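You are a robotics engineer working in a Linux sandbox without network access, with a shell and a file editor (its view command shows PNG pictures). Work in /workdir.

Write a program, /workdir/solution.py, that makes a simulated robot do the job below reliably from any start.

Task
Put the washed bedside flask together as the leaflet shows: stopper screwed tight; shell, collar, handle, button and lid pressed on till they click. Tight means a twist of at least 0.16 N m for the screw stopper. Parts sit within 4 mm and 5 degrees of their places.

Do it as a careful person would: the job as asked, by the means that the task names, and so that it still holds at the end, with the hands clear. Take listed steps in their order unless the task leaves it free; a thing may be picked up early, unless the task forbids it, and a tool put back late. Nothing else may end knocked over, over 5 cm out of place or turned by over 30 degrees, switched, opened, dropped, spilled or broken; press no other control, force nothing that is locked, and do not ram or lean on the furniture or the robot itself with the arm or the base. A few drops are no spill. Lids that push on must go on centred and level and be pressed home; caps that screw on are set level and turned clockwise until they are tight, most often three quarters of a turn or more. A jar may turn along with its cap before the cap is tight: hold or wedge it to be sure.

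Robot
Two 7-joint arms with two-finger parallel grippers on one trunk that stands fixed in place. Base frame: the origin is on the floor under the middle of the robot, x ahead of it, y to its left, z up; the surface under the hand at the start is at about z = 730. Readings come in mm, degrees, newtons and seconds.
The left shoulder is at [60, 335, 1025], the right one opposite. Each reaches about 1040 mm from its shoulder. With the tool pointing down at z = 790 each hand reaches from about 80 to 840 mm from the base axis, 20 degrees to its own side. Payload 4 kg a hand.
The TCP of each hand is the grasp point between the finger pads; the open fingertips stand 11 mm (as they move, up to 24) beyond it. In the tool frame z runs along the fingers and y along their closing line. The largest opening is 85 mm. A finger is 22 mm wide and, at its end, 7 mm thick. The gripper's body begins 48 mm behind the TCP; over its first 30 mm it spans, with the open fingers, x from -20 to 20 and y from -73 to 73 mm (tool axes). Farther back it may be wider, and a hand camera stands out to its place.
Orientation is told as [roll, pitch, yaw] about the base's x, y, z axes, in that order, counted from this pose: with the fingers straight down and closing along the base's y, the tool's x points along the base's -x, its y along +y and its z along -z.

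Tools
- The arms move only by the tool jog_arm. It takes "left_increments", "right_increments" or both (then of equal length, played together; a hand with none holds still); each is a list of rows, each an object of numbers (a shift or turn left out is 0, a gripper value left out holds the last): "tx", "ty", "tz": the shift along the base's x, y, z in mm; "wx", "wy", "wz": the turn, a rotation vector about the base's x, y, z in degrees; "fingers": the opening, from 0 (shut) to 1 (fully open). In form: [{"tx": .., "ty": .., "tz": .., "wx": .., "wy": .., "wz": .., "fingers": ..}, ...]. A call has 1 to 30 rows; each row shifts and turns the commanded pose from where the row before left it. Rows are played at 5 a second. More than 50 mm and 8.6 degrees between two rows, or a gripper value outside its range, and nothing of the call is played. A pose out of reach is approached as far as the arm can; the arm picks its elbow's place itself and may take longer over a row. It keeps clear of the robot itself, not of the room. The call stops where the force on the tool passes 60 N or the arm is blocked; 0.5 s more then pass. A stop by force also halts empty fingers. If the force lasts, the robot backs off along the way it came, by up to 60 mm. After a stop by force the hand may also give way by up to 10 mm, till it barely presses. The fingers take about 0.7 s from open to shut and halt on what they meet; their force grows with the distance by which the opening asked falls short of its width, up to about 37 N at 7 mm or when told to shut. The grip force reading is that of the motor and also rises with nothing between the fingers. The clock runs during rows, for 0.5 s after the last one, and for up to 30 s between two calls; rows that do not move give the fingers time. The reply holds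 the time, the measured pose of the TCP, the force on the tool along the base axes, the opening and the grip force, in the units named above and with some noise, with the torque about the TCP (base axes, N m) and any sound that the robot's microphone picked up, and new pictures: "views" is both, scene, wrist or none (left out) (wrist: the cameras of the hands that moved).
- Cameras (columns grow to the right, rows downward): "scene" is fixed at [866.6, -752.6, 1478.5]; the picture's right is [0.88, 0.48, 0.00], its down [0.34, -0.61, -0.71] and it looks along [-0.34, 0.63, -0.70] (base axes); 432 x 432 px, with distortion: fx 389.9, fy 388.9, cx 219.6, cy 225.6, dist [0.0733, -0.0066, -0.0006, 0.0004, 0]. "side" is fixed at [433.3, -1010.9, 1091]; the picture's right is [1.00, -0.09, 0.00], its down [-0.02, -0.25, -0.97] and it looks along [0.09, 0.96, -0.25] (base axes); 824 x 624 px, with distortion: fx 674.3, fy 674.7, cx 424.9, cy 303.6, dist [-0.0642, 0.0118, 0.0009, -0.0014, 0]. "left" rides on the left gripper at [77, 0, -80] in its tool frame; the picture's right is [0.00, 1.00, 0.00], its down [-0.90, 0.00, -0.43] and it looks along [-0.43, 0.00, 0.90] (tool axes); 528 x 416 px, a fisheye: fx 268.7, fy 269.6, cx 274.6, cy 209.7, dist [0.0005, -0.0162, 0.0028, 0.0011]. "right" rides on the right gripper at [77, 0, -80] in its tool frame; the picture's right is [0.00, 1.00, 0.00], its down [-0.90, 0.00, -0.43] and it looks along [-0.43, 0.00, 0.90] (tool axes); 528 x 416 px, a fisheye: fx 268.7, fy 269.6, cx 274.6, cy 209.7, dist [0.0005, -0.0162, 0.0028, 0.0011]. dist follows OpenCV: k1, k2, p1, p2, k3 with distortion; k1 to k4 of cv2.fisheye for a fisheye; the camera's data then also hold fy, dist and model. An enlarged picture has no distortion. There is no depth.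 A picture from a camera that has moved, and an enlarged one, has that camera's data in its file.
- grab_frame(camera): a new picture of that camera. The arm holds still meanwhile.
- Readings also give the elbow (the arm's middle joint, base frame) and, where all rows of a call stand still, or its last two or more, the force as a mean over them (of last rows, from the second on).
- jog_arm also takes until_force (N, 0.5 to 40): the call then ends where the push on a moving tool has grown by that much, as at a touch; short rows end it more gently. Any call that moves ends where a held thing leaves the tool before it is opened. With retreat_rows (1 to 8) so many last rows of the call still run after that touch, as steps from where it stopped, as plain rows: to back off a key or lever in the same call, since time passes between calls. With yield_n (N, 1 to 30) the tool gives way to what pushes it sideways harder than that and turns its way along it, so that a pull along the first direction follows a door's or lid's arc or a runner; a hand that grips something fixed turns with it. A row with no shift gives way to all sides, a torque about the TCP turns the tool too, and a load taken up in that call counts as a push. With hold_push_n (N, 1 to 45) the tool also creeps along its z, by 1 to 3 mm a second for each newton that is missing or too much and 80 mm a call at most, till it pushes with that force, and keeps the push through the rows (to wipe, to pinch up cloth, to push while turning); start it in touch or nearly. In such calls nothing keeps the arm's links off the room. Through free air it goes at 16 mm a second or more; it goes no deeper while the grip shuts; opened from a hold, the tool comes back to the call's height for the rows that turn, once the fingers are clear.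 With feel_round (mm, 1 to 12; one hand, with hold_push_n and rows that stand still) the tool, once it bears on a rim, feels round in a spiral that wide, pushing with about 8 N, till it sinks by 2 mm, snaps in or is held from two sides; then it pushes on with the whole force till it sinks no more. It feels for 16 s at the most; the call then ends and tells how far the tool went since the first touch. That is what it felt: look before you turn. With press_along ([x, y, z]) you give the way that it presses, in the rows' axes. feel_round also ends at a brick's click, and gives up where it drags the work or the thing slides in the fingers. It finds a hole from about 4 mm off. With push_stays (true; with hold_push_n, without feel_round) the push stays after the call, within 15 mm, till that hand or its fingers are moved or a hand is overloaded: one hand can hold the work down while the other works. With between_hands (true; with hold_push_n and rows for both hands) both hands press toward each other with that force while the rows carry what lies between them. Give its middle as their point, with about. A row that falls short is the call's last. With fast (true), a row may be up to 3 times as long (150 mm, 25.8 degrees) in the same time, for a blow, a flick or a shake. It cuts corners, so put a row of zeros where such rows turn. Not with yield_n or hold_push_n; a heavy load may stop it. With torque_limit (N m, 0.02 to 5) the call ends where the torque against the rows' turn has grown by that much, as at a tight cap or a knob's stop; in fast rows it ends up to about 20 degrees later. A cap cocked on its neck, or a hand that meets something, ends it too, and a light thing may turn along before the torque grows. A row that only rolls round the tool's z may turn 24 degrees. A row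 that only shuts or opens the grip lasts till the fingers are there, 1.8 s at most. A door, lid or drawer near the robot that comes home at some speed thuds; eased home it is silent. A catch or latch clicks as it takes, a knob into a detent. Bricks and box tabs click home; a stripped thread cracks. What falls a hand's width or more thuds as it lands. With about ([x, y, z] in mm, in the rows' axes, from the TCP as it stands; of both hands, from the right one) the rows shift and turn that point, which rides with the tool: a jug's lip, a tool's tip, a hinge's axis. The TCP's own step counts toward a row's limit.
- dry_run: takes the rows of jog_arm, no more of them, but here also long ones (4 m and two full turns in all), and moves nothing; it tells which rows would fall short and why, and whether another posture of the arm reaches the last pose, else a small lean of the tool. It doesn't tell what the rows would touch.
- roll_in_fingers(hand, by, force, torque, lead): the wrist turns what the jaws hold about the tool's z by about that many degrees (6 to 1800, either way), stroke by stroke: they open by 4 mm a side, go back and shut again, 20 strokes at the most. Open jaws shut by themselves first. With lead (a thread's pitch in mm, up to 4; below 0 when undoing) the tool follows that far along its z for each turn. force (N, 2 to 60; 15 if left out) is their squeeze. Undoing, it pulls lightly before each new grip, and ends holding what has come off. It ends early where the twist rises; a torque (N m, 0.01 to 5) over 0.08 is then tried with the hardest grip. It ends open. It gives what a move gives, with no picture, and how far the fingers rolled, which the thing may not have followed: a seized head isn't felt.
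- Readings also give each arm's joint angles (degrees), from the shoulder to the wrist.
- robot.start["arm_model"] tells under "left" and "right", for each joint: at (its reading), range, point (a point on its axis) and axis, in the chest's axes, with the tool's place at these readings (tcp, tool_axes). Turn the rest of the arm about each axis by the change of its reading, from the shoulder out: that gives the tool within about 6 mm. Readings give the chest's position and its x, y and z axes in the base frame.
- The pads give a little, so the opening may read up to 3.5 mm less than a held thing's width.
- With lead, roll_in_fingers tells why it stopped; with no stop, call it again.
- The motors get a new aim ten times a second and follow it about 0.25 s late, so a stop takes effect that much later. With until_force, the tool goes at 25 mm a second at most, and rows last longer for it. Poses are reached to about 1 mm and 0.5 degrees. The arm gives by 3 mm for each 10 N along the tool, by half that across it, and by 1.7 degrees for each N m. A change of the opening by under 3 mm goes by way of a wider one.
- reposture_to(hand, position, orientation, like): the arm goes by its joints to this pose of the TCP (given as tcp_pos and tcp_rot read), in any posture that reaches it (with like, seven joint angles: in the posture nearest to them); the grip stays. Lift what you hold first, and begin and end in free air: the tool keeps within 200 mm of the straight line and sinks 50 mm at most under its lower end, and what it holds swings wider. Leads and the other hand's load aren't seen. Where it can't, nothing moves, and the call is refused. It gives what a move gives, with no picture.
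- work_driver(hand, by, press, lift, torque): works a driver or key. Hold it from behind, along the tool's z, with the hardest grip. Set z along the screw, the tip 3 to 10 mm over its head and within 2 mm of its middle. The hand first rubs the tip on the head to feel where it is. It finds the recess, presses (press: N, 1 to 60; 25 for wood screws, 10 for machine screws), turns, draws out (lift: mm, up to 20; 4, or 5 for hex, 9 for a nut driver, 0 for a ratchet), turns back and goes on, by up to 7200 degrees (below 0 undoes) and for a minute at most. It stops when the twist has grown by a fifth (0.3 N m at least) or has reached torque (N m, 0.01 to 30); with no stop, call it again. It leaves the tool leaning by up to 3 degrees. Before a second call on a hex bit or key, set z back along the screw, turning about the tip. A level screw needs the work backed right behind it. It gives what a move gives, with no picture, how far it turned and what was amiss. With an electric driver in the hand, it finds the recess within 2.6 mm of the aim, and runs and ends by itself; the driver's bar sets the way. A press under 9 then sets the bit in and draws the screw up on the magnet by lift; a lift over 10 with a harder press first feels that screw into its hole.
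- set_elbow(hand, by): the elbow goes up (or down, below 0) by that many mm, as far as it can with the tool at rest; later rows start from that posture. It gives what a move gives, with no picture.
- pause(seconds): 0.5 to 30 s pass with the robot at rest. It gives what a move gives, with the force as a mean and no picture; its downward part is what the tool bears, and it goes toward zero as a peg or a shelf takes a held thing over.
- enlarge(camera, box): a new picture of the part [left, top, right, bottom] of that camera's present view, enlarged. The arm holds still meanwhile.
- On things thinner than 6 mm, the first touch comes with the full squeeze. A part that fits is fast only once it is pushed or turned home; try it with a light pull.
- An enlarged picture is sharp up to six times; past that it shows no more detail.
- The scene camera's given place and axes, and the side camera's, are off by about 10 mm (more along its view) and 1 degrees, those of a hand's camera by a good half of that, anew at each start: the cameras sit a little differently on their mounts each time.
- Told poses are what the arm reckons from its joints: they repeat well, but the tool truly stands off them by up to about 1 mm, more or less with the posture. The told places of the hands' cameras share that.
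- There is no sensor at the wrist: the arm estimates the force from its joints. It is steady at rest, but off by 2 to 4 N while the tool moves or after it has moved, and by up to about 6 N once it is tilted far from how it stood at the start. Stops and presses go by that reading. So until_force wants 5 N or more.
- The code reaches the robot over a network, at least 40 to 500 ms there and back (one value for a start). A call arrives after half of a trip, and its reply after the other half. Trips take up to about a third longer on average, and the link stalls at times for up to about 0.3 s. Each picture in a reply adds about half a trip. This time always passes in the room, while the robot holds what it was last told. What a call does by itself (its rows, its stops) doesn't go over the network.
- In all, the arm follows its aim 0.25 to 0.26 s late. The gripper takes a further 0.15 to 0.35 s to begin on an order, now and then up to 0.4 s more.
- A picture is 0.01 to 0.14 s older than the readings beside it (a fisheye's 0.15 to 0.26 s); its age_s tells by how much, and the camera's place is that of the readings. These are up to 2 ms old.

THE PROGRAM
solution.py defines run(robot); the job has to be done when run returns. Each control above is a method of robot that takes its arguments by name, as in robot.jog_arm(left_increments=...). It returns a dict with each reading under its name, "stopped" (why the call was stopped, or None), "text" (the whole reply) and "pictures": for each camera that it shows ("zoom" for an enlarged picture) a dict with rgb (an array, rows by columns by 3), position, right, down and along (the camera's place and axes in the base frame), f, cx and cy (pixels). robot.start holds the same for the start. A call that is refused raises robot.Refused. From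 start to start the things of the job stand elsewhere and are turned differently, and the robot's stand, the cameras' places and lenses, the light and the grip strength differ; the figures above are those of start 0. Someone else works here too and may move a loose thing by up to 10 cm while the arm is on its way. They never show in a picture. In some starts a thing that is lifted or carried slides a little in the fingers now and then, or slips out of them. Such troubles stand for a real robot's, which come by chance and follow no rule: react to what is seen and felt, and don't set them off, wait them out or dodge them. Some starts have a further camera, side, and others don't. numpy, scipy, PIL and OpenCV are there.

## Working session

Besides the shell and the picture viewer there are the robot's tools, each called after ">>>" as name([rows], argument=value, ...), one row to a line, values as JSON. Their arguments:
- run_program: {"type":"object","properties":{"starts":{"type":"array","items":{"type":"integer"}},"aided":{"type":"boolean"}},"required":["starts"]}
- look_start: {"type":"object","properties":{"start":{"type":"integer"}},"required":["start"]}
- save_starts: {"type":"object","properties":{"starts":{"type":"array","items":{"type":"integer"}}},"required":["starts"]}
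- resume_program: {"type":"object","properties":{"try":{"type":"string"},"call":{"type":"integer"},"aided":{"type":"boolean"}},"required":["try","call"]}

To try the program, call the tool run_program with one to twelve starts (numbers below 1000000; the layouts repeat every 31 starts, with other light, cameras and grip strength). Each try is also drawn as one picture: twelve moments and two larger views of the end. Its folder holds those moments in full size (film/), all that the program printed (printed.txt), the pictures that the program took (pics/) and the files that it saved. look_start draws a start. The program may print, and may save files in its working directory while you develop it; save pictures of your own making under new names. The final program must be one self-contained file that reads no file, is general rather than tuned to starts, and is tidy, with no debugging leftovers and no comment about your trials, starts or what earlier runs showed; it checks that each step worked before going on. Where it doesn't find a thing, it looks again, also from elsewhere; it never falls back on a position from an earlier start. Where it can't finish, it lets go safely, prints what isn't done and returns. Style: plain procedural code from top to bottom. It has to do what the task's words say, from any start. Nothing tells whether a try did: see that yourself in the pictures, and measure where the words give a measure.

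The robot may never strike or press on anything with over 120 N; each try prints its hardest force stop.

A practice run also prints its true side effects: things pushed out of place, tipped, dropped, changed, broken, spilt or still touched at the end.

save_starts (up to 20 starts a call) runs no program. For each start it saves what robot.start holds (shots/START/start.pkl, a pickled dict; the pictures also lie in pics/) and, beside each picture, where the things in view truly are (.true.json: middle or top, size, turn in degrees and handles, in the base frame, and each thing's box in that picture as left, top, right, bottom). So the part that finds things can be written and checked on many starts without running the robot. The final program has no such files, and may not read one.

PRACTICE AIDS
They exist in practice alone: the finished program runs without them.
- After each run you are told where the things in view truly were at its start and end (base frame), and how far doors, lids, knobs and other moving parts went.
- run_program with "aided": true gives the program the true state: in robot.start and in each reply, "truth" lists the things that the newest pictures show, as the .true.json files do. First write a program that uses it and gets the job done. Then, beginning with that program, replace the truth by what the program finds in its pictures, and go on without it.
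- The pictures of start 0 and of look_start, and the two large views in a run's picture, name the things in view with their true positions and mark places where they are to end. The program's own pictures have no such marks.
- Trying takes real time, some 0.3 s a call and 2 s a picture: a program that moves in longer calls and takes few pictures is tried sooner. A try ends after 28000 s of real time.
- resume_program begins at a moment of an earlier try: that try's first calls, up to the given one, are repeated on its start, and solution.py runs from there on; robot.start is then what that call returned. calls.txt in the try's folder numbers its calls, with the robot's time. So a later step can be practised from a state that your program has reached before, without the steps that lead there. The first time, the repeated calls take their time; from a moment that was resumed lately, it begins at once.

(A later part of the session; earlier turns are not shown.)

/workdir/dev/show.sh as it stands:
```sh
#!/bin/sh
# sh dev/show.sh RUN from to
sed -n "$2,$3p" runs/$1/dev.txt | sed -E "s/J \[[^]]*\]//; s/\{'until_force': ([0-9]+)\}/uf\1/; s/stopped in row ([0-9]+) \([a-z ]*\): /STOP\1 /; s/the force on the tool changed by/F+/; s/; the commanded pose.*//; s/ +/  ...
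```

>>> run_program(starts=[1,5,9,20], aided=true)

```text
start 1: the program ran to its end; ended at 683 s after 329 calls; force stops 0; side effects: none; picture: runs/025_start1/film.png
truly, at the start (base frame, mm): flask foot middle [565.0, 37.0, 741.0], turned -175.0 degrees; rubber cushion middle [601.0, 151.0, 742.0], turned 59.0 degrees; glass liner middle [480.0, -188.0, 811.0], turned 25.0 degrees; cork spacer middle [605.0, -177.0, 740.0], turned 55.0 degrees; neck seal middle [271.0, -4.0, 737.0], turned 100.0 degrees; tea strainer middle [840.0, -101.0, 764.0], turned 37.0 degrees; steel shell middle [376.0, -38.0, 805.0], turned 36.0 degrees; spout collar middle [694.0, -325.0, 762.0], turned 109.0 degrees; flask handle middle [549.0, -107.0, 788.0], turned 46.0 degrees; screw stopper middle [731.0, -192.0, 747.0], turned -24.0 degrees; pour button middle [444.0, 33.0, 741.0], turned -69.0 degrees; steel lid middle [814.0, -390.0, 753.0], turned 68.0 degrees
truly, at the end (base frame, mm): flask foot middle [566.0, 35.0, 741.0], turned -175.0 degrees; rubber cushion middle [567.0, 35.0, 754.0], turned 43.0 degrees; glass liner middle [567.0, 35.0, 847.0], turned -5.0 degrees; cork spacer middle [567.0, 35.0, 897.0], turned 71.0 degrees; neck seal middle [567.0, 35.0, 925.0], turned 85.0 degrees; tea strainer middle [567.0, 35.0, 922.0], turned 51.0 degrees; steel shell middle [566.0, 35.0, 817.0], turned 48.0 degrees; spout collar middle [564.0, 38.0, 914.0], turned 119.0 degrees; flask handle middle [535.0, 90.0, 865.0], turned 120.0 degrees; screw stopper middle [566.0, 35.0, 961.0], turned 6.0 degrees; pour button middle [444.0, 33.0, 741.0], turned -69.0 degrees; steel lid middle [814.0, -390.0, 753.0], turned 68.0 degrees; door lever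 middle [609.0, 625.0, 1021.0], turned to -0.0 degrees (shut 0.0, open 40.0); leaflet middle [897.0, 74.0, 863.0], turned -53.0 degrees; door middle [404.0, 829.0, 999.0], turned to 0.0 degrees (shut 0.0, open 100.0); room light switch rocker middle [838.0, 343.0, 1243.0], turned to 7.0 degrees (shut -7.0, open 7.0)
truly, parts that move: room light switch rocker turns from -7 (shut) to 7 (open) degrees: 7 at the start, 7 to 7 on the way, 7 at the end; door lever turns from 0 (shut) to 40 (open) degrees: -0 at the start, -0 to -0 on the way, -0 at the end; door turns from 0 (shut) to 100 (open) degrees: 0 at the start, 0 to 0 on the way, 0 at the end
shell: it has slid in the fingers
shell: it has slid in the fingers
shell: stopped in row 7 (left hand): the held thing left the tool; the commanded pose is n
spacer: it has slid in the fingers
seal: it has slid in the fingers
collar: it is turned differently
turned 360.0
stopper: the arm does not reach its aim
turned 360.0
stopper: there is no clear way
turned 360.0
stopper: there is no clear way
turned 360.0
stopper: there is no clear way
turned 360.0
stopper: there is no clear way
turned 360.0
stopper: there is no clear way
turned 360.0
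stopper: there is no clear way
turned 360.0
stopper: there is no clear way
Not done: <lambda> the stopper, <lambda> the button, <lambda> the lid, <lambda> the lid

start 5: the program ran to its end; ended at 737 s after 311 calls; force stops 0; side effects: none; picture: runs/025_start5/film.png
truly, at the start (base frame, mm): flask foot middle [615.0, 46.0, 741.0], turned 125.0 degrees; rubber cushion middle [809.0, -183.0, 742.0], turned 116.0 degrees; glass liner middle [823.0, -26.0, 811.0], turned 93.0 degrees; cork spacer middle [694.0, -20.0, 740.0], turned 134.0 degrees; neck seal middle [461.0, -52.0, 737.0], turned -130.0 degrees; tea strainer middle [716.0, -158.0, 764.0], turned 92.0 degrees; steel shell middle [586.0, 170.0, 805.0], turned 28.0 degrees; spout collar middle [732.0, 98.0, 762.0], turned 46.0 degrees; flask handle middle [591.0, -125.0, 788.0], turned -66.0 degrees; screw stopper middle [664.0, -232.0, 747.0], turned -12.0 degrees; pour button middle [652.0, -87.0, 741.0], turned -50.0 degrees; steel lid middle [805.0, -302.0, 753.0], turned 59.0 degrees; leaflet middle [893.0, 182.0, 863.0], turned -42.0 degrees
truly, at the end (base frame, mm): flask foot middle [528.0, 39.0, 741.0], turned 111.0 degrees; rubber cushion middle [528.0, 39.0, 754.0], turned 117.0 degrees; glass liner middle [528.0, 40.0, 847.0], turned 107.0 degrees; cork spacer middle [528.0, 39.0, 897.0], turned 148.0 degrees; neck seal middle [528.0, 39.0, 925.0], turned -117.0 degrees; tea strainer middle [528.0, 40.0, 922.0], turned 121.0 degrees; steel shell middle [528.0, 39.0, 817.0], turned 14.0 degrees; spout collar middle [530.0, 36.0, 914.0], turned -60.0 degrees; flask handle middle [559.0, -16.0, 865.0], turned -60.0 degrees; screw stopper middle [528.0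, 39.0, 956.0], turned -149.0 degrees; pour button middle [528.0, 39.0, 974.0], turned -35.0 degrees; steel lid middle [528.0, 39.0, 970.0], turned 88.0 degrees; door lever middle [679.0, 695.0, 1021.0], turned to -0.0 degrees (shut 0.0, open 40.0)
truly, parts that move: room light switch rocker turns from -7 (shut) to 7 (open) degrees: 7 at the start, 7 to 7 on the way, 7 at the end; door lever turns from 0 (shut) to 40 (open) degrees: -0 at the start, -0 to -0 on the way, -0 at the end
turned 527.0
stopper: the arm does not reach its aim
The flask is put together.

start 9: the program ran to its end; ended at 568 s after 272 calls; force stops 0; side effects: none; picture: runs/025_start9/film.png
truly, at the start (base frame, mm): flask foot middle [454.0, -88.0, 741.0], turned -122.0 degrees; rubber cushion middle [488.0, -232.0, 742.0], turned -47.0 degrees; glass liner middle [516.0, 76.0, 811.0], turned 106.0 degrees; cork spacer middle [328.0, -2.0, 740.0], turned 111.0 degrees; neck seal middle [433.0, 11.0, 737.0], turned 7.0 degrees; tea strainer middle [378.0, 130.0, 764.0], turned 12.0 degrees; steel shell middle [648.0, 169.0, 805.0], turned 45.0 degrees; spout collar middle [619.0, -210.0, 762.0], turned 108.0 degrees; flask handle middle [420.0, -426.0, 788.0], turned 21.0 degrees; screw stopper middle [326.0, -218.0, 747.0], turned 97.0 degrees; pour button middle [529.0, -309.0, 741.0], turned -157.0 degrees; steel lid middle [345.0, -314.0, 753.0], turned 177.0 degrees; shampoo bottle middle [540.0, -505.0, 794.0], turned -85.0 degrees; shower gel bottle middle [410.0, -500.0, 794.0], turned -87.0 degrees; conditioner bottle middle [415.0, -590.0, 794.0], turned -96.0 degrees; drip dish middle [635.0, -565.0, 739.0], turned -88.0 degrees
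truly, at the end (base frame, mm): flask foot middle [455.0, -89.0, 741.0], turned -123.0 degrees; rubber cushion middle [455.0, -89.0, 754.0], turned -33.0 degrees; glass liner middle [454.0, -89.0, 847.0], turned 90.0 degrees; cork spacer middle [455.0, -89.0, 897.0], turned 110.0 degrees; neck seal middle [455.0, -89.0, 925.0], turned 5.0 degrees; tea strainer middle [455.0, -89.0, 922.0], turned -18.0 degrees; steel shell middle [455.0, -89.0, 817.0], turned 14.0 degrees; spout collar middle [454.0, -85.0, 914.0], turned 104.0 degrees; flask handle middle [439.0, -27.0, 865.0], turned 105.0 degrees; screw stopper middle [455.0, -89.0, 955.0], turned -66.0 degrees; pour button middle [529.0, -309.0, 741.0], turned -157.0 degrees; steel lid middle [345.0, -314.0, 753.0], turned 177.0 degrees; leaflet middle [835.0, -59.0, 863.0], turned -94.0 degrees; shower gel bottle middle [410.0, -500.0, 794.0], turned -87.0 degrees; shampoo bottle middle [540.0, -505.0, 794.0], turned -85.0 degrees
liner: it has slid in the fingers
spacer: it has slid in the fingers
stopper: it has slid in the fingers
turned 536.0
stopper: there is no clear way
button: there is no clear way
button: there is no clear way
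button: there is no clear way
button: there is no clear way
button: there is no clear way
button: there is no clear way
button: there is no clear way
button: there is no clear way
Not done: <lambda> the button, <lambda> the lid, <lambda> the lid

start 20: the program ran to its end; ended at 647 s after 304 calls; force stops 0; side effects: none; picture: runs/025_start20/film.png
truly, at the start (base frame, mm): flask foot middle [497.0, 271.0, 741.0], turned 49.0 degrees; rubber cushion middle [652.0, -119.0, 742.0], turned -94.0 degrees; glass liner middle [590.0, 199.0, 811.0], turned -92.0 degrees; cork spacer middle [731.0, 161.0, 740.0], turned -61.0 degrees; neck seal middle [457.0, -12.0, 737.0], turned -176.0 degrees; tea strainer middle [704.0, -59.0, 764.0], turned -40.0 degrees; steel shell middle [448.0, 134.0, 805.0], turned -145.0 degrees; spout collar middle [586.0, 36.0, 762.0], turned -38.0 degrees; flask handle middle [786.0, -104.0, 788.0], turned -180.0 degrees; screw stopper middle [551.0, -71.0, 747.0], turned -155.0 degrees; pour button middle [828.0, 33.0, 741.0], turned 160.0 degrees; steel lid middle [851.0, -218.0, 753.0], turned 142.0 degrees; door lever middle [644.0, 801.0, 1021.0], turned to -0.0 degrees (shut 0.0, open 40.0)
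truly, at the end (base frame, mm): flask foot middle [496.0, 271.0, 741.0], turned 49.0 degrees; rubber cushion middle [496.0, 271.0, 754.0], turned -169.0 degrees; glass liner middle [496.0, 270.0, 847.0], turned -91.0 degrees; cork spacer middle [496.0, 271.0, 897.0], turned -46.0 degrees; neck seal middle [496.0, 271.0, 925.0], turned -146.0 degrees; tea strainer middle [496.0, 271.0, 922.0], turned -41.0 degrees; steel shell middle [496.0, 271.0, 817.0], turned -130.0 degrees; spout collar middle [497.0, 275.0, 914.0], turned 75.0 degrees; flask handle middle [512.0, 332.0, 865.0], turned 75.0 degrees; screw stopper middle [496.0, 271.0, 955.0], turned 63.0 degrees; pour button middle [828.0, 33.0, 741.0], turned 160.0 degrees; steel lid middle [851.0, -218.0, 753.0], turned 142.0 degrees; door lever middle [644.0, 801.0, 1021.0], turned to -0.0 degrees (shut 0.0, open 40.0)
truly, parts that move: door lever turns from 0 (shut) to 40 (open) degrees: -0 at the start, -0 to -0 on the way, -0 at the end; room light switch rocker turns from -7 (shut) to 7 (open) degrees: 7 at the start, 7 to 7 on the way, 7 at the end
seal: it has slid in the fingers
collar: it has slid in the fingers
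collar: it has slid in the fingers
collar: it has slid in the fingers
turned 531.0
stopper: there is no clear way
button: there is no clear way
button: there is no clear way
button: there is no clear way
button: there is no clear way
button: there is no clear way
button: there is no clear way
button: there is no clear way
button: there is no clear way
Not done: <lambda> the button, <lambda> the lid, <lambda> the lid
```

```bash
cd /workdir && for s in 1 5 9 20; do echo == $s; grep GRIP runs/025_start$s/dev.txt | cut -c1-170; done
```

```text
== 1
[36 86s] GRIP cushion firm [0.83, 0.83, 0.83, 0.83, 0.76] d [0. 0. 0.] 0.7 err [-1.  -0.2 -0.7] dyaw -0.0 tilt 0 z [779.0, 804.0]
[52 110s] GRIP shell SLID [0.78, 0.37, 0.74, 0.78, 0.38] d [ 1.  -0.1 -0.7] 0.2 err [0.1 0.3 0.5] dyaw -0.0 tilt 0 z [792.0, 942.0]
[54 114s] GRIP shell firm [0.65, 0.36, 0.68, 0.65, 0.72] d [-0.  0.  0.] 0.1 err [-0.5  0.9  0.4] dyaw -0.0 tilt 0 z [759.0, 909.0]
[67 136s] GRIP shell SLID [0.76, 0.4, 0.42, 0.76, 0.46] d [ 1.3  0.3 -0.8] 0.2 err [0.2 0.6 0.3] dyaw -0.0 tilt 0 z [791.0, 942.0]
[69 140s] GRIP shell firm [0.68, 0.34, 0.7, 0.68, 0.63] d [0. 0. 0.] -0.5 err [-0.3  0.4  1.5] dyaw -0.0 tilt 1 z [759.0, 910.0]
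[136 298s] GRIP shell firm [0.68, 0.61, 0.31, 0.68, 0.57] d [0. 0. 0.] -0.1 err [-0.6  0.9  0.1] dyaw -0.0 tilt 0 z [792.0, 942.0]
[155 328s] GRIP liner firm [0.7, 0.38, 0.63, 0.7, 0.61] d [-0.  0.  0.] 0.1 err [-1.  -0.4 -0.2] dyaw -0.0 tilt 0 z [918.0, 1082.0]
[173 368s] GRIP spacer SLID [0.89, 0.56, 0.57, 0.89, 0.62] d [ 0.7 -0.1 -1.3] -0.1 err [-0.4  0.3  1.3] dyaw -0.0 tilt 0 z [955.0, 975.0]
[175 372s] GRIP spacer firm [0.51, 0.91, 0.5, 0.91, 0.92] d [ 0. -0.  0.] 0.3 err [-0.2  0.4  0.6] dyaw -0.0 tilt 0 z [758.0, 779.0]
[188 393s] GRIP spacer firm [0.57, 0.56, 0.59, 0.88, 0.73] d [-0. -0.  0.] -0.3 err [-1.4 -0.8 -0.4] dyaw -0.0 tilt 0 z [955.0, 975.0]
[204 422s] GRIP seal SLID [0.88, 0.88, 0.88, 0.88, 0.61] d [ 0.9 -0.3 -1.9] -0.3 err [-1.   0.3  0.9] dyaw -0.0 tilt 1 z [955.0, 970.0]
[206 426s] GRIP seal firm [0.86, 0.86, 0.86, 0.86, 0.83] d [0. 0. 0.] -0.1 err [-0.2 -0.3  1.1] dyaw -0.0 tilt 0 z [758.0, 773.0]
[219 448s] GRIP seal firm [0.85, 0.85, 0.85, 0.85, 0.62] d [0. 0. 0.] -0.2 err [-1.8  0.2 -0.3] dyaw -0.0 tilt 0 z [955.0, 970.0]
[237 486s] GRIP collar firm [0.82, 0.49, 0.77, 0.82, 0.63] d [-0.  0.  0.] -0.2 err [-1.   0.1 -0.2] dyaw 0.1 tilt 0 z [958.0, 1022.0]
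[275 560s] GRIP handle firm [0.69, 0.6, 0.68, 0.69, 0.7] d [-0.  0.  0.] 0.4 err [-0.2 -0.  -0.5] dyaw -0.5 tilt 0 z [848.0, 965.0]
[294 589s] GRIP strainer firm [0.8, 0.79, 0.83, 0.8, 0.85] d [0. 0. 0.] -0.3 err [-1.   0.7 -0.6] dyaw -0.0 tilt 1 z [972.0, 1040.0]
[311 621s] GRIP stopper firm [0.84, 0.84, 0.84, 0.84, 0.71] d [ 0.  0. -0.] 0.2 err [-1.2 -0.4  0.3] dyaw 0.0 tilt 0 z [982.0, 1016.0]
== 5
[35 102s] GRIP foot firm [0.9, 0.9, 0.9, 0.9, 0.86] d [ 0. -0.  0.] 0.2 err [-0.9 -0.8  0.1] dyaw -0.0 tilt 0 z [759.0, 783.0]
[49 138s] GRIP cushion firm [0.82, 0.8, 0.81, 0.81, 0.78] d [-0.  0.  0.] -1.4 err [-0.4  0.1 -0.1] dyaw -0.0 tilt 0 z [779.0, 803.0]
[66 174s] GRIP shell firm [0.71, 0.71, 0.48, 0.71, 0.7] d [0. 0. 0.] 0.1 err [-0.5 -1.   0.1] dyaw -0.0 tilt 0 z [792.0, 942.0]
[84 210s] GRIP liner firm [0.88, 0.63, 0.46, 0.84, 0.8] d [ 0. -0. -0.] -0.1 err [-1.2 -2.5 -0.1] dyaw -0.0 tilt 2 z [916.0, 1081.0]
[103 264s] GRIP spacer firm [0.86, 0.87, 0.86, 0.86, 0.67] d [0. 0. 0.] 0.6 err [-0.5 -0.4  0. ] dyaw -0.0 tilt 0 z [954.0, 975.0]
[121 303s] GRIP seal firm [0.85, 0.85, 0.85, 0.85, 0.79] d [ 0. -0. -0.] -0.6 err [-1.2  0.3 -0.9] dyaw 0.0 tilt 0 z [954.0, 969.0]
[138 345s] GRIP collar firm [0.88, 0.7, 0.88, 0.88, 0.84] d [-0. -0.  0.] -0.2 err [-0.4 -0.6  0.4] dyaw -0.0 tilt 0 z [957.0, 1022.0]
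[173 424s] GRIP handle firm [0.74, 0.63, 0.79, 0.74, 0.76] d [ 0. -0.  0.] 0.1 err [ 0.3 -0.1 -0.4] dyaw -0.4 tilt 0 z [848.0, 966.0]
[189 456s] GRIP strainer firm [0.91, 0.91, 0.91, 0.91, 0.91] d [0. 0. 0.] -0.4 err [-0.  -0.2  0.4] dyaw -0.0 tilt 0 z [971.0, 1039.0]
[206 494s] GRIP stopper firm [0.86, 0.86, 0.86, 0.86, 0.67] d [ 0. -0.  0.] -0.6 err [ 0.1 -0.3  0.7] dyaw 0.0 tilt 0 z [981.0, 1016.0]
[255 621s] GRIP button firm [0.85, 0.85, 0.85, 0.85, 0.85] d [0. 0. 0.] -0.6 err [-0.2 -0.6  0.5] dyaw 0.0 tilt 0 z [998.0, 1020.0]
[273 656s] GRIP lid firm [0.45, 0.44, 0.74, 0.74, 0.69] d [ 0. -0. -0.] 0.2 err [-0.1 -0.2 -0.5] dyaw -0.0 tilt 0 z [1010.0, 1057.0]
== 9
[35 89s] GRIP cushion firm [0.76, 0.76, 0.77, 0.76, 0.73] d [ 0. -0.  0.] 0.7 err [-0.7  0.5 -0.3] dyaw 0.0 tilt 0 z [779.0, 803.0]
[52 120s] GRIP shell firm [0.73, 0.68, 0.33, 0.73, 0.54] d [0. 0. 0.] 0.2 err [-0.3 -1.3 -0. ] dyaw -0.0 tilt 0 z [792.0, 942.0]
[70 148s] GRIP liner SLID [0.82, 0.36, 0.59, 0.82, 0.56] d [ 0.2  0.2 -1.7] -0.0 err [ 0.4 -0.2  2. ] dyaw -0.0 tilt 0 z [918.0, 1081.0]
[72 152s] GRIP liner firm [0.88, 0.67, 0.51, 0.88, 0.88] d [-0.  0.  0.] -0.1 err [ 1.2 -0.9  1. ] dyaw -0.0 tilt 0 z [758.0, 921.0]
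[85 175s] GRIP liner firm [0.77, 0.39, 0.6, 0.77, 0.56] d [ 0. -0.  0.] 0.3 err [-0.1 -1.1 -0.6] dyaw -0.0 tilt 0 z [918.0, 1081.0]
[103 217s] GRIP spacer SLID [0.88, 0.52, 0.53, 0.88, 0.58] d [ 0.7 -0.  -1.6] -0.0 err [ 0.2 -0.4  1.9] dyaw -0.0 tilt 0 z [954.0, 974.0]
[105 221s] GRIP spacer firm [0.53, 0.83, 0.83, 0.83, 0.83] d [-0.  0. -0.] -0.2 err [ 0.9 -0.7  1.3] dyaw -0.0 tilt 0 z [759.0, 779.0]
[118 244s] GRIP spacer firm [0.52, 0.89, 0.52, 0.89, 0.72] d [ 0. -0.  0.] -0.8 err [-0.3 -0.4 -0.2] dyaw -0.0 tilt 0 z [955.0, 975.0]
[135 275s] GRIP seal firm [0.89, 0.89, 0.89, 0.89, 0.68] d [-0. -0.  0.] 1.0 err [-0.4 -1.  -0.4] dyaw -0.0 tilt 0 z [955.0, 970.0]
[152 310s] GRIP collar firm [0.76, 0.68, 0.5, 0.76, 0.7] d [ 0.  0. -0.] -0.5 err [ 0.1 -0.7  0.1] dyaw -0.2 tilt 0 z [958.0, 1023.0]
[188 383s] GRIP handle firm [0.74, 0.69, 0.7, 0.74, 0.76] d [-0.  0.  0.] 0.1 err [ 0.3 -1.  -0.1] dyaw -0.2 tilt 0 z [848.0, 966.0]
[204 409s] GRIP strainer firm [0.92, 0.92, 0.92, 0.92, 0.9] d [ 0. -0. -0.] -0.3 err [-0.   0.3 -0.3] dyaw -0.0 tilt 0 z [972.0, 1040.0]
[222 447s] GRIP stopper SLID [0.84, 0.84, 0.84, 0.84, 0.51] d [ 1.3  0.  -1.6] 0.3 err [ 0.6 -1.   2.1] dyaw -0.0 tilt 0 z [982.0, 1017.0]
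[224 451s] GRIP stopper firm [0.83, 0.83, 0.63, 0.83, 0.81] d [0. 0. 0.] 0.3 err [-0.3 -0.5  1.3] dyaw -0.0 tilt 1 z [759.0, 793.0]
[237 475s] GRIP stopper firm [0.87, 0.87, 0.87, 0.87, 0.69] d [0. 0. 0.] -0.2 err [-0.2 -0.1  0.3] dyaw -0.0 tilt 0 z [982.0, 1016.0]
== 20
[39 97s] GRIP cushion firm [0.74, 0.76, 0.75, 0.76, 0.57] d [ 0.  0. -0.] -0.8 err [ 1.1  0.3 -0. ] dyaw 0.0 tilt 0 z [779.0, 803.0]
[55 121s] GRIP shell firm [0.72, 0.42, 0.32, 0.72, 0.72] d [-0.  0.  0.] 0.1 err [ 0.1 -0.   0.4] dyaw 0.0 tilt 0 z [792.0, 943.0]
[73 146s] GRIP liner firm [0.65, 0.49, 0.38, 0.65, 0.63] d [0. 0. 0.] 0.1 err [0.7 0.6 0.4] dyaw 0.0 tilt 0 z [918.0, 1081.0]
[91 187s] GRIP spacer firm [0.79, 0.79, 0.79, 0.79, 0.64] d [ 0. -0.  0.] 0.9 err [-0.   0.3  0.4] dyaw 0.0 tilt 0 z [954.0, 975.0]
[107 215s] GRIP seal SLID [0.83, 0.83, 0.83, 0.83, 0.56] d [ 0.7 -0.4 -1.8] -0.0 err [0.6 0.4 0.7] dyaw 0.0 tilt 0 z [955.0, 970.0]
[109 220s] GRIP seal firm [0.89, 0.89, 0.89, 0.89, 0.75] d [ 0.  0. -0.] -0.6 err [ 0.6 -0.1  0.4] dyaw 0.0 tilt 0 z [759.0, 774.0]
[122 241s] GRIP seal firm [0.84, 0.84, 0.84, 0.84, 0.66] d [0. 0. 0.] -0.3 err [-0.1  0.9 -0.1] dyaw 0.0 tilt 0 z [955.0, 970.0]
[138 269s] GRIP collar SLID [0.84, 0.55, 0.44, 0.84, 0.55] d [ 0.5 -0.3 -1. ] 0.2 err [ 0.6 -0.4  1. ] dyaw 0.0 tilt 0 z [958.0, 1022.0]
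[140 275s] GRIP collar firm [0.88, 0.49, 0.88, 0.88, 0.77] d [ 0. -0.  0.] -0.4 err [ 0.2 -0.4  0.3] dyaw -0.5 tilt 0 z [758.0, 823.0]
[153 304s] GRIP collar SLID [0.81, 0.54, 0.56, 0.81, 0.55] d [ 1.2 -0.2 -0.9] 0.3 err [ 0.5 -0.3  0.6] dyaw -0.1 tilt 0 z [958.0, 1022.0]
[155 310s] GRIP collar firm [0.87, 0.87, 0.51, 0.87, 0.87] d [0. 0. 0.] -0.1 err [-0.1 -0.4  1.1] dyaw -0.3 tilt 0 z [759.0, 824.0]
[168 339s] GRIP collar SLID [0.82, 0.53, 0.57, 0.82, 0.49] d [ 0.9 -0.4 -1. ] 0.3 err [ 0.  -0.5  0.7] dyaw -0.2 tilt 0 z [958.0, 1022.0]
[170 345s] GRIP collar SLID [0.88, 0.6, 0.53, 0.88, 0.63] d [-0.1  0.6  0.5] -0.3 err [0.2 0.  0.5] dyaw -0.3 tilt 0 z [759.0, 824.0]
[183 373s] GRIP collar firm [0.84, 0.55, 0.45, 0.84, 0.62] d [ 0. -0.  0.] 0.0 err [-0.3 -0.9  0.2] dyaw -0.2 tilt 0 z [958.0, 1022.0]
[220 439s] GRIP handle firm [0.74, 0.72, 0.71, 0.67, 0.6] d [ 0.  0. -0.] 0.1 err [ 0.2  0.9 -1.1] dyaw -1.1 tilt 0 z [761.0, 878.0]
[234 470s] GRIP handle firm [0.68, 0.64, 0.56, 0.68, 0.72] d [0. 0. 0.] -0.4 err [ 1.3  1.2 -0.2] dyaw -0.2 tilt 0 z [849.0, 966.0]
[252 497s] GRIP strainer firm [0.5, 0.83, 0.8, 0.9, 0.86] d [ 0.  0. -0.] 0.3 err [-0.1  0.1 -0.4] dyaw 0.0 tilt 0 z [972.0, 1040.0]
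[269 529s] GRIP stopper firm [0.85, 0.85, 0.85, 0.85, 0.81] d [-0.  0.  0.] 0.1 err [ 0.7  0.7 -0. ] dyaw 0.0 tilt 0 z [982.0, 1017.0]
```

```bash
cd /workdir && n=$(grep -n "fasten stopper" runs/025_start1/dev.txt | head -1 | cut -d: -f1); sed -n "$n,$((n+26))p" runs/025_start1/dev.txt | sed -E 's/ +/ /g' | cut -c1-250
```

```text
[319 632s] ===== fasten stopper
[319 632s] FASTEN stopper 0.0 ('left', 'right')
[320 636s] jog r 15 [450.3, -450.0, 1059.7] [-0.2, -0.1, 157.5] F [-1.3, 1.3, 1.4] Tz -0.01 op 57.6 0.1 J [ 7 15 32 89 -8 79 3]
[321 639s] jog l 14 [565.1, 35.2, 1025.2] [0.1, 0.1, -110.7] F [-1.5, -1.8, -1.5] Tz 0.07 op 62.0 0.2 J [ 46 43 39 54 -25 91 -85]
[322 640s] set l 0 {'by': 13.402483973469316} [565.1, 35.2, 1025.5] [0.1, 0.1, -110.7] F [-0.5, -1.1, -2.8] Tz -0.05 op 62.0 0.1 J [ 42 41 28 53 -18 89 -89]
[323 644s] jog r 18 [590.4, -37.6, 898.5] [5.8, -88.2, 103.4] F [3.3, 3.1, -0.2] Tz 0.59 op 85.2 0.1 J [ 1 76 2 59 -77 104 -43]
[324 644s] SIGHT collar ok 0.48 [566.6 33.2 882. ] moved [ 1.3 -2. 0. ] err [-0.1 -2.6 -0.2] dyaw 21.9 tilt 0 z [882.0, 946.0]
[325 647s] jog r 9 [598.5, -13.6, 897.5] [-1.1, -87.0, 127.0] F [2.3, 2.0, 0.5] Tz 0.5 op 85.2 0.1 J [ 4 94 -7 12 -70 118 -70]
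[326 648s] jog r 4 [598.5, -12.5, 897.5] [0.6, -87.1, 125.8] F [2.9, 1.9, 1.2] Tz 0.53 op 85.2 0.3 J [ 4 97 -31 6 -49 118 -75]
[327 649s] jog r 3 [598.5, -12.4, 897.9] [-1.2, -87.1, 127.6] F [2.9, 2.1, 1.2] Tz 0.51 op 85.2 0.1 J [ 4 97 -30 6 -49 118 -74]
[328 650s] jog r 2 [598.5, -12.4, 897.8] [-1.1, -87.1, 127.5] F [3.0, 2.1, 1.2] Tz 0.52 op 85.2 0.1 J [ 4 97 -30 6 -49 118 -74]
[328 650s] TROUBLE turned 360.0
[328 650s] TROUBLE stopper: the arm does not reach its aim
[328 650s] ===== fasten stopper
[328 650s] FASTEN stopper 0.2 ('left', 'right')
[328 650s] TROUBLE turned 360.0
[328 650s] TROUBLE stopper: there is no clear way
[328 650s] ===== fasten stopper
[328 650s] FASTEN stopper 0.2 ('left', 'right')
[328 650s] TROUBLE turned 360.0
[328 650s] TROUBLE stopper: there is no clear way
[328 650s] ===== fasten stopper
[328 650s] FASTEN stopper 0.2 ('left', 'right')
[328 650s] TROUBLE turned 360.0
[328 650s] TROUBLE stopper: there is no clear way
[328 650s] ===== fasten stopper
[328 650s] FASTEN stopper 0.2 ('left', 'right')
```

```bash
cd /workdir && n=$(grep -n "fasten stopper" runs/025_start9/dev.txt | head -1 | cut -d: -f1); sed -n "$n,$((n+44))p" runs/025_start9/dev.txt | sed -E 's/ +/ /g; s/; the commanded.*//' | cut -c1-230
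```

```text
[245 487s] ===== fasten stopper
[245 487s] FASTEN stopper 0.0 ('left', 'right')
[246 491s] jog l 16 [454.7, -88.5, 1025.2] [0.2, 0.0, -127.2] F [0.0, 0.2, 0.1] Tz -0.12 op 61.5 0.0 J [ 53 38 13 56 -8 86 -94]
[247 495s] jog r 17 [461.3, -164.6, 898.7] [4.9, -88.1, 89.6] F [-2.5, -2.2, 1.6] Tz -0.24 op 85.3 0.2 J [-25 64 -9 103 -63 87 -16]
[248 495s] SIGHT collar ok 0.45 [453.9 -89.7 882. ] moved [-0.6 -1.5 0. ] err [-1.1 -1.8 -0.2] dyaw 21.1 tilt 0 z [882.0, 946.0]
[249 498s] jog r 8 [476.3, -135.9, 897.3] [1.7, -88.1, 114.3] F [-1.5, -1.3, 1.0] Tz -0.15 op 85.3 0.0 J [-15 70 -10 79 -52 100 -31]
[250 502s] jog r 12 {'until_force': 8} [456.8, -95.5, 896.0] [0.6, -88.1, 115.4] F [-1.1, -2.5, 0.7] Tz -0.24 op 85.3 0.1 J [-12 69 -12 85 -55 94 -29]
[251 503s] jog r 3 [456.9, -95.2, 896.1] [-1.5, -88.1, 117.8] F [-0.5, -1.4, 1.0] Tz -0.16 op 77.7 37.1 J [-12 69 -12 84 -54 95 -29]
[252 503s] SIGHT stopper ok 0.74 [453.8 -89.6 944.5] moved [-0.1 0. 0. ] err [-0.2 -1.6 0.5] dyaw -0.0 tilt 0 z [944.0, 978.0]
[253 506s] jog l 7 [452.9, -89.5, 983.0] [0.2, 0.0, -127.2] F [-1.1, -1.2, -0.5] Tz -0.15 op 61.5 0.1 J [ 53 39 13 62 -8 79 -94]
[254 508s] jog l 3 [453.3, -89.6, 983.3] [0.3, 0.0, -127.2] F [-1.6, -1.1, 0.4] Tz 0.02 op 45.5 37.3 J [ 53 39 13 62 -8 79 -94]
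[255 513s] jog l 25 {'torque_limit': 0.25} [454.5, -88.7, 981.0] [0.1, 0.0, 32.9] F [0.5, 0.7, -0.6] Tz 0.0 op 45.5 37.5 J [ 32 43 -32 61 22 82 87]
[256 515s] jog l 3 [454.0, -89.3, 981.0] [0.0, -0.1, 32.9] F [-0.1, 0.5, -0.4] Tz -0.06 op 58.3 0.1 J [ 32 43 -32 61 22 82 87]
[257 521s] jog l 27 [453.6, -90.0, 980.5] [-0.2, 0.0, -127.3] F [-1.1, -1.7, 0.0] Tz 0.09 op 58.3 0.1 J [ 53 40 13 62 -8 80 -94]
[258 523s] jog l 3 [453.5, -89.9, 980.6] [-0.3, 0.0, -127.3] F [-1.6, -0.1, -0.2] Tz 0.1 op 45.5 37.7 J [ 53 40 13 62 -8 80 -94]
[259 529s] jog l 25 {'torque_limit': 0.25} [454.5, -88.7, 978.6] [-0.2, 0.0, 33.0] F [1.3, 1.2, -1.8] Tz -0.09 op 45.5 37.2 J [ 32 43 -32 61 22 81 87]
[260 530s] jog l 3 [453.6, -90.2, 979.4] [-0.2, 0.1, 32.6] F [-0.4, -0.1, -0.5] Tz -0.04 op 57.7 0.1 J [ 32 43 -33 61 22 81 87]
[261 537s] jog l 28 [453.2, -89.5, 979.2] [0.0, 0.0, -127.2] F [0.0, -1.2, -0.7] Tz -0.17 op 57.7 0.0 J [ 53 39 13 62 -8 79 -94]
[262 539s] jog l 3 [453.4, -89.6, 979.3] [0.0, 0.0, -127.2] F [-1.1, 0.3, -0.4] Tz -0.06 op 45.5 37.3 J [ 53 39 13 62 -8 79 -94]
[263 544s] jog l 25 {'torque_limit': 0.25} [454.0, -88.9, 977.9] [0.0, -0.1, 94.8] F [0.0, -0.9, 1.3] Tz -0.29 op 45.5 37.8 J [ 38 41 -19 62 12 80 31] stopped in row 18 (left hand): the torque grew by the amount asked
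[264 545s] jog l 3 [454.0, -88.9, 978.0] [0.0, -0.1, 95.4] F [-0.5, -0.3, -0.1] Tz -0.06 op 57.7 0.2 J [ 38 41 -19 61 12 80 30]
[265 550s] jog l 20 [454.4, -89.3, 977.4] [0.1, -0.4, -127.3] F [-1.2, 0.5, -0.1] Tz -0.05 op 57.7 0.1 J [ 52 39 12 63 -8 79 -94]
[266 552s] jog l 3 [454.3, -89.3, 977.4] [0.0, -0.4, -126.9] F [-0.8, -1.3, 0.9] Tz -0.11 op 45.5 37.4 J [ 52 39 13 63 -8 79 -94]
[267 553s] jog l 25 {'torque_limit': 0.25} [455.5, -88.2, 977.3] [-0.2, 0.2, -130.5] F [-0.3, 1.2, 1.3] Tz -0.17 op 45.5 37.7 J [ 52 40 12 62 -8 79 -91] stopped in row 2 (left hand): the torque grew by the amount asked
[268 555s] jog l 3 [454.9, -89.1, 977.0] [0.0, -0.1, -130.2] F [-0.3, -0.9, 0.1] Tz -0.1 op 57.7 0.1 J [ 52 40 12 62 -8 79 -91]
[269 556s] jog l 4 [454.8, -89.2, 1022.3] [0.1, -0.1, -130.1] F [-0.3, -1.2, -1.4] Tz -0.04 op 57.7 0.1 J [ 52 38 12 56 -8 86 -92]
[270 558s] jog r 3 [457.6, -95.6, 896.1] [1.2, -88.0, 114.1] F [-1.3, -1.8, 1.8] Tz -0.35 op 85.3 0.1 J [-12 68 -12 85 -55 94 -28]
[271 560s] jog r 5 [487.9, -158.5, 898.9] [1.7, -87.9, 114.0] F [-2.5, -1.6, 3.4] Tz -0.39 op 85.3 0.1 J [-16 70 -10 76 -51 102 -32]
[271 560s] TROUBLE turned 536.0
[271 560s] TROUBLE stopper: there is no clear way
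[271 560s] ===== button
[271 560s] PLAN button 0.2 right tilt 0.0 goal [453.8 -89.6 962.3] 30.0
[272 568s] jog l 16 [449.8, 450.1, 1060.3] [0.0, 0.0, -66.7] F [0.6, -0.1, -0.3] Tz -0.04 op 57.7 0.2 J [ 11 15 37 89 -9 79 -86]
[272 568s] TROUBLE button: there is no clear way
[272 568s] ===== button
[272 568s] PLAN button 0.0 right tilt 0.0 goal [453.8 -89.6 962.3] 30.0
[272 568s] TROUBLE button: there is no clear way
[272 568s] ===== button
[272 568s] PLAN button 0.0 right tilt 0.0 goal [453.8 -89.6 962.3] 30.0
[272 568s] TROUBLE button: there is no clear way
[272 568s] ===== button
[272 568s] PLAN button 0.0 right tilt 0.0 goal [453.8 -89.6 962.3] 30.0
[272 568s] TROUBLE button: there is no clear way
[272 568s] ===== button
[272 568s] PLAN button 0.0 right tilt 0.0 goal [453.8 -89.6 962.3] 30.0
```

```bash
cd /workdir && n=$(grep -n "fasten lid" runs/025_start5/dev.txt | head -1 | cut -d: -f1); sh dev/show.sh 025_start5 $n $((n+36)) 150; grep -B7 "TROUBLE turned" runs/025_start5/dev.txt | sed -E 's/ +/ /g; s/; the commanded.*//' | cut -c1-200
```

```text
[281 673s] ===== fasten lid
[281 673s] FASTEN lid 0.1 ('right', 'left')
[282 677s] jog r 12 [527.0, 38.7, 1044.4] [0.2, 0.0, -141.4] F [-1.0, -0.3, 0.2] Tz 0.13 op 46.4 0.0 
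[283 682s] jog l 16 [490.1, 104.5, 898.5] [1.9, -88.4, -62.6] F [0.7, -1.9, 2.2] Tz 0.04 op 85.2 0.0 
[284 685s] set l 0 {'by': 191.13798272847941} [489.9, 104.7, 898.6] [1.6, -88.3, -62.3] F [0.3, -0.3, 2.0] Tz -0.15 op 85.2 0.1 
[285 685s] SIGHT collar ok 0.45 [527.4 38.9 882. ] moved [0.1 0.5 0. ] err [ 1.4 2.1 -0.2] dyaw 29.3 tilt 0 z [882.0, 946.0]
[286 688s] jog l 5 [495.3, 78.5, 897.2] [4.9, -88.2, -55.8] F [-0.6, 0.3, 1.0] Tz 0.04 op 85.2 0.0 
[287 691s] jog l 12 uf8 [523.4, 43.6, 896.4] [5.5, -88.3, -55.9] F [-1.5, -0.1, 1.3] Tz 0.17 op 85.2 0.0 
[288 694s] jog l 3 [522.8, 43.7, 896.4] [7.0, -88.3, -57.5] F [-2.0, -0.3, 0.6] Tz 0.2 op 77.6 41.1 
[289 694s] SIGHT lid ok 0.53 [527.8 38.2 946. ] moved [ 0.4 -0.7 0. ] err [-0.2 -0.8 -1.5] dyaw -0.0 tilt 0 z [948.0, 995.0]
[290 697s] jog r 7 uf7 [527.7, 38.2, 1016.6] [0.2, 0.0, -141.4] F [-1.2, -0.2, 0.5] Tz 0.04 op 46.4 0.1 
[291 698s] jog l 1 [522.8, 44.2, 896.7] [3.1, -88.0, -53.5] F [-1.7, -0.4, -5.4] Tz 0.27 op 77.6 41.5 
[292 699s] jog l 1 [522.9, 43.8, 898.0] [3.6, -88.2, -54.0] F [-1.5, -0.9, -7.3] Tz 0.28 op 77.6 41.2 
[293 700s] jog l 1 [523.1, 43.9, 899.0] [3.8, -88.2, -54.3] F [-1.4, -0.6, -9.4] Tz 0.18 op 77.6 41.4 
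[294 702s] jog l 1 [523.2, 44.1, 900.3] [3.9, -88.2, -54.4] F [-1.1, -0.4, -10.6] Tz 0.12 op 77.6 41.6 
[295 703s] jog l 1 [523.2, 44.0, 900.9] [4.0, -88.2, -54.5] F [-1.1, -0.6, -11.3] Tz 0.15 op 77.6 41.5 
[296 704s] jog l 1 [523.5, 44.2, 901.5] [4.1, -88.2, -54.6] F [-1.4, -0.8, -11.7] Tz 0.2 op 77.6 41.8 
[297 705s] jog l 1 [523.6, 44.2, 902.3] [4.1, -88.1, -54.6] F [-1.1, -0.8, -12.5] Tz 0.2 op 77.6 41.8 
[298 706s] jog l 1 [523.6, 43.8, 903.2] [1.6, -88.1, -52.1] F [-0.7, -0.1, -13.5] Tz 0.2 op 77.6 41.6 
[299 707s] jog l 1 [523.5, 44.3, 903.9] [1.9, -88.0, -52.3] F [-0.4, 0.0, -14.2] Tz 0.17 op 77.6 41.7 
[300 708s] jog l 1 [523.3, 44.3, 904.6] [1.2, -88.0, -51.7] F [-0.1, 0.2, -14.9] Tz 0.15 op 77.6 41.4 
[301 710s] jog l 1 [523.9, 43.5, 905.0] [0.0, -88.0, -50.5] F [-0.1, 1.2, -15.6] Tz 0.12 op 77.6 41.6 
[302 711s] jog l 1 [523.8, 43.9, 906.2] [-0.4, -88.1, -50.1] F [0.1, 0.7, -15.7] Tz 0.17 op 77.6 41.1 heard: snap
[303 712s] jog l 1 [523.1, 43.1, 898.9] [2.2, -88.4, -52.7] F [0.6, 0.1, -6.2] Tz 0.16 op 77.6 41.2 
[304 713s] jog l 2 [523.7, 43.6, 896.6] [4.2, -88.1, -54.7] F [-1.0, -0.6, -2.7] Tz 0.24 op 77.6 41.1 
[305 715s] jog r 3 [528.3, 37.7, 1046.1] [0.2, 0.1, -141.4] F [-0.6, -0.7, -0.8] Tz 0.01 op 56.4 0.0 
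[306 717s] jog l 3 [523.2, 44.3, 896.7] [4.8, -88.2, -55.3] F [-0.6, -0.1, 1.5] Tz 0.16 op 85.2 0.1 
[307 719s] jog l 5 [478.6, 98.4, 899.7] [-7.1, -87.8, -43.9] F [0.5, -1.0, 0.0] Tz 0.15 op 85.2 0.1 
[308 725s] jog l 22 [480.7, 98.8, 951.8] [-6.6, -87.7, -44.7] F [0.5, -1.1, 1.6] Tz -0.02 op 85.2 0.0 
[309 727s] set l 0 {'by': 339.7903418891292} [480.5, 98.6, 951.7] [-6.0, -87.7, -45.2] F [0.4, 0.4, 1.3] Tz -0.02 op 85.2 0.0 
[310 733s] jog l 21 [450.4, 449.4, 1060.0] [-0.2, -0.6, -35.6] F [-1.8, 1.0, -1.4] Tz 0.02 op 85.2 0.2 
[311 737s] jog r 14 [449.9, -450.0, 1059.7] [-0.2, 0.0, 163.5] F [-1.4, -0.7, -0.3] Tz 0.06 op 56.4 0.1 
[311 737s] TROUBLE The flask is put together.
[311 737s] END
[238 583s] jog r 4 [527.3, 39.4, 1023.7] [0.1, 0.1, -63.5] F [-0.3, -0.9, -1.4] Tz 0.17 op 58.4 0.0 J [ 32 43 -16 48 11 90 73]
[239 585s] jog l 3 [522.4, 43.1, 896.9] [3.3, -88.1, -54.0] F [-0.3, -1.0, 1.3] Tz 0.12 op 85.2 0.1 J [ 1 66 -11 135 -136 96 22]
[240 587s] jog l 5 [477.9, 97.7, 899.1] [1.1, -88.1, -51.8] F [0.6, -0.5, 0.9] Tz 0.02 op 85.2 0.0 J [ -9 70 -8 144 -123 100 32]
[241 590s] jog l 22 [478.6, 98.0, 936.3] [8.5, -88.0, -59.0] F [0.6, 0.5, 1.8] Tz -0.01 op 85.2 0.1 J [ -44 88 -58 145 -144 56 69]
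[242 592s] set l 0 {'by': 177.8867638261163} [478.1, 97.3, 936.5] [7.4, -88.0, -58.2] F [0.0, 0.2, 1.9] Tz -0.04 op 85.2 0.0 J [ -41 84 -54 145 -139 60 62]
[243 593s] jog l 21 [478.1, 100.3, 937.0] [3.9, -87.5, -54.9] F [-0.3, -1.0, 1.6] Tz 0.02 op 85.2 0.1 J [ -46 90 -62 145 -147 52 72]
[244 595s] jog l 21 [479.7, 109.2, 939.4] [-3.9, -85.5, -47.2] F [0.4, -0.3, 1.9] Tz -0.03 op 85.2 0.2 J [ -53 104 -79 145 -176 43 102]
[244 595s] TROUBLE turned 527.0
```

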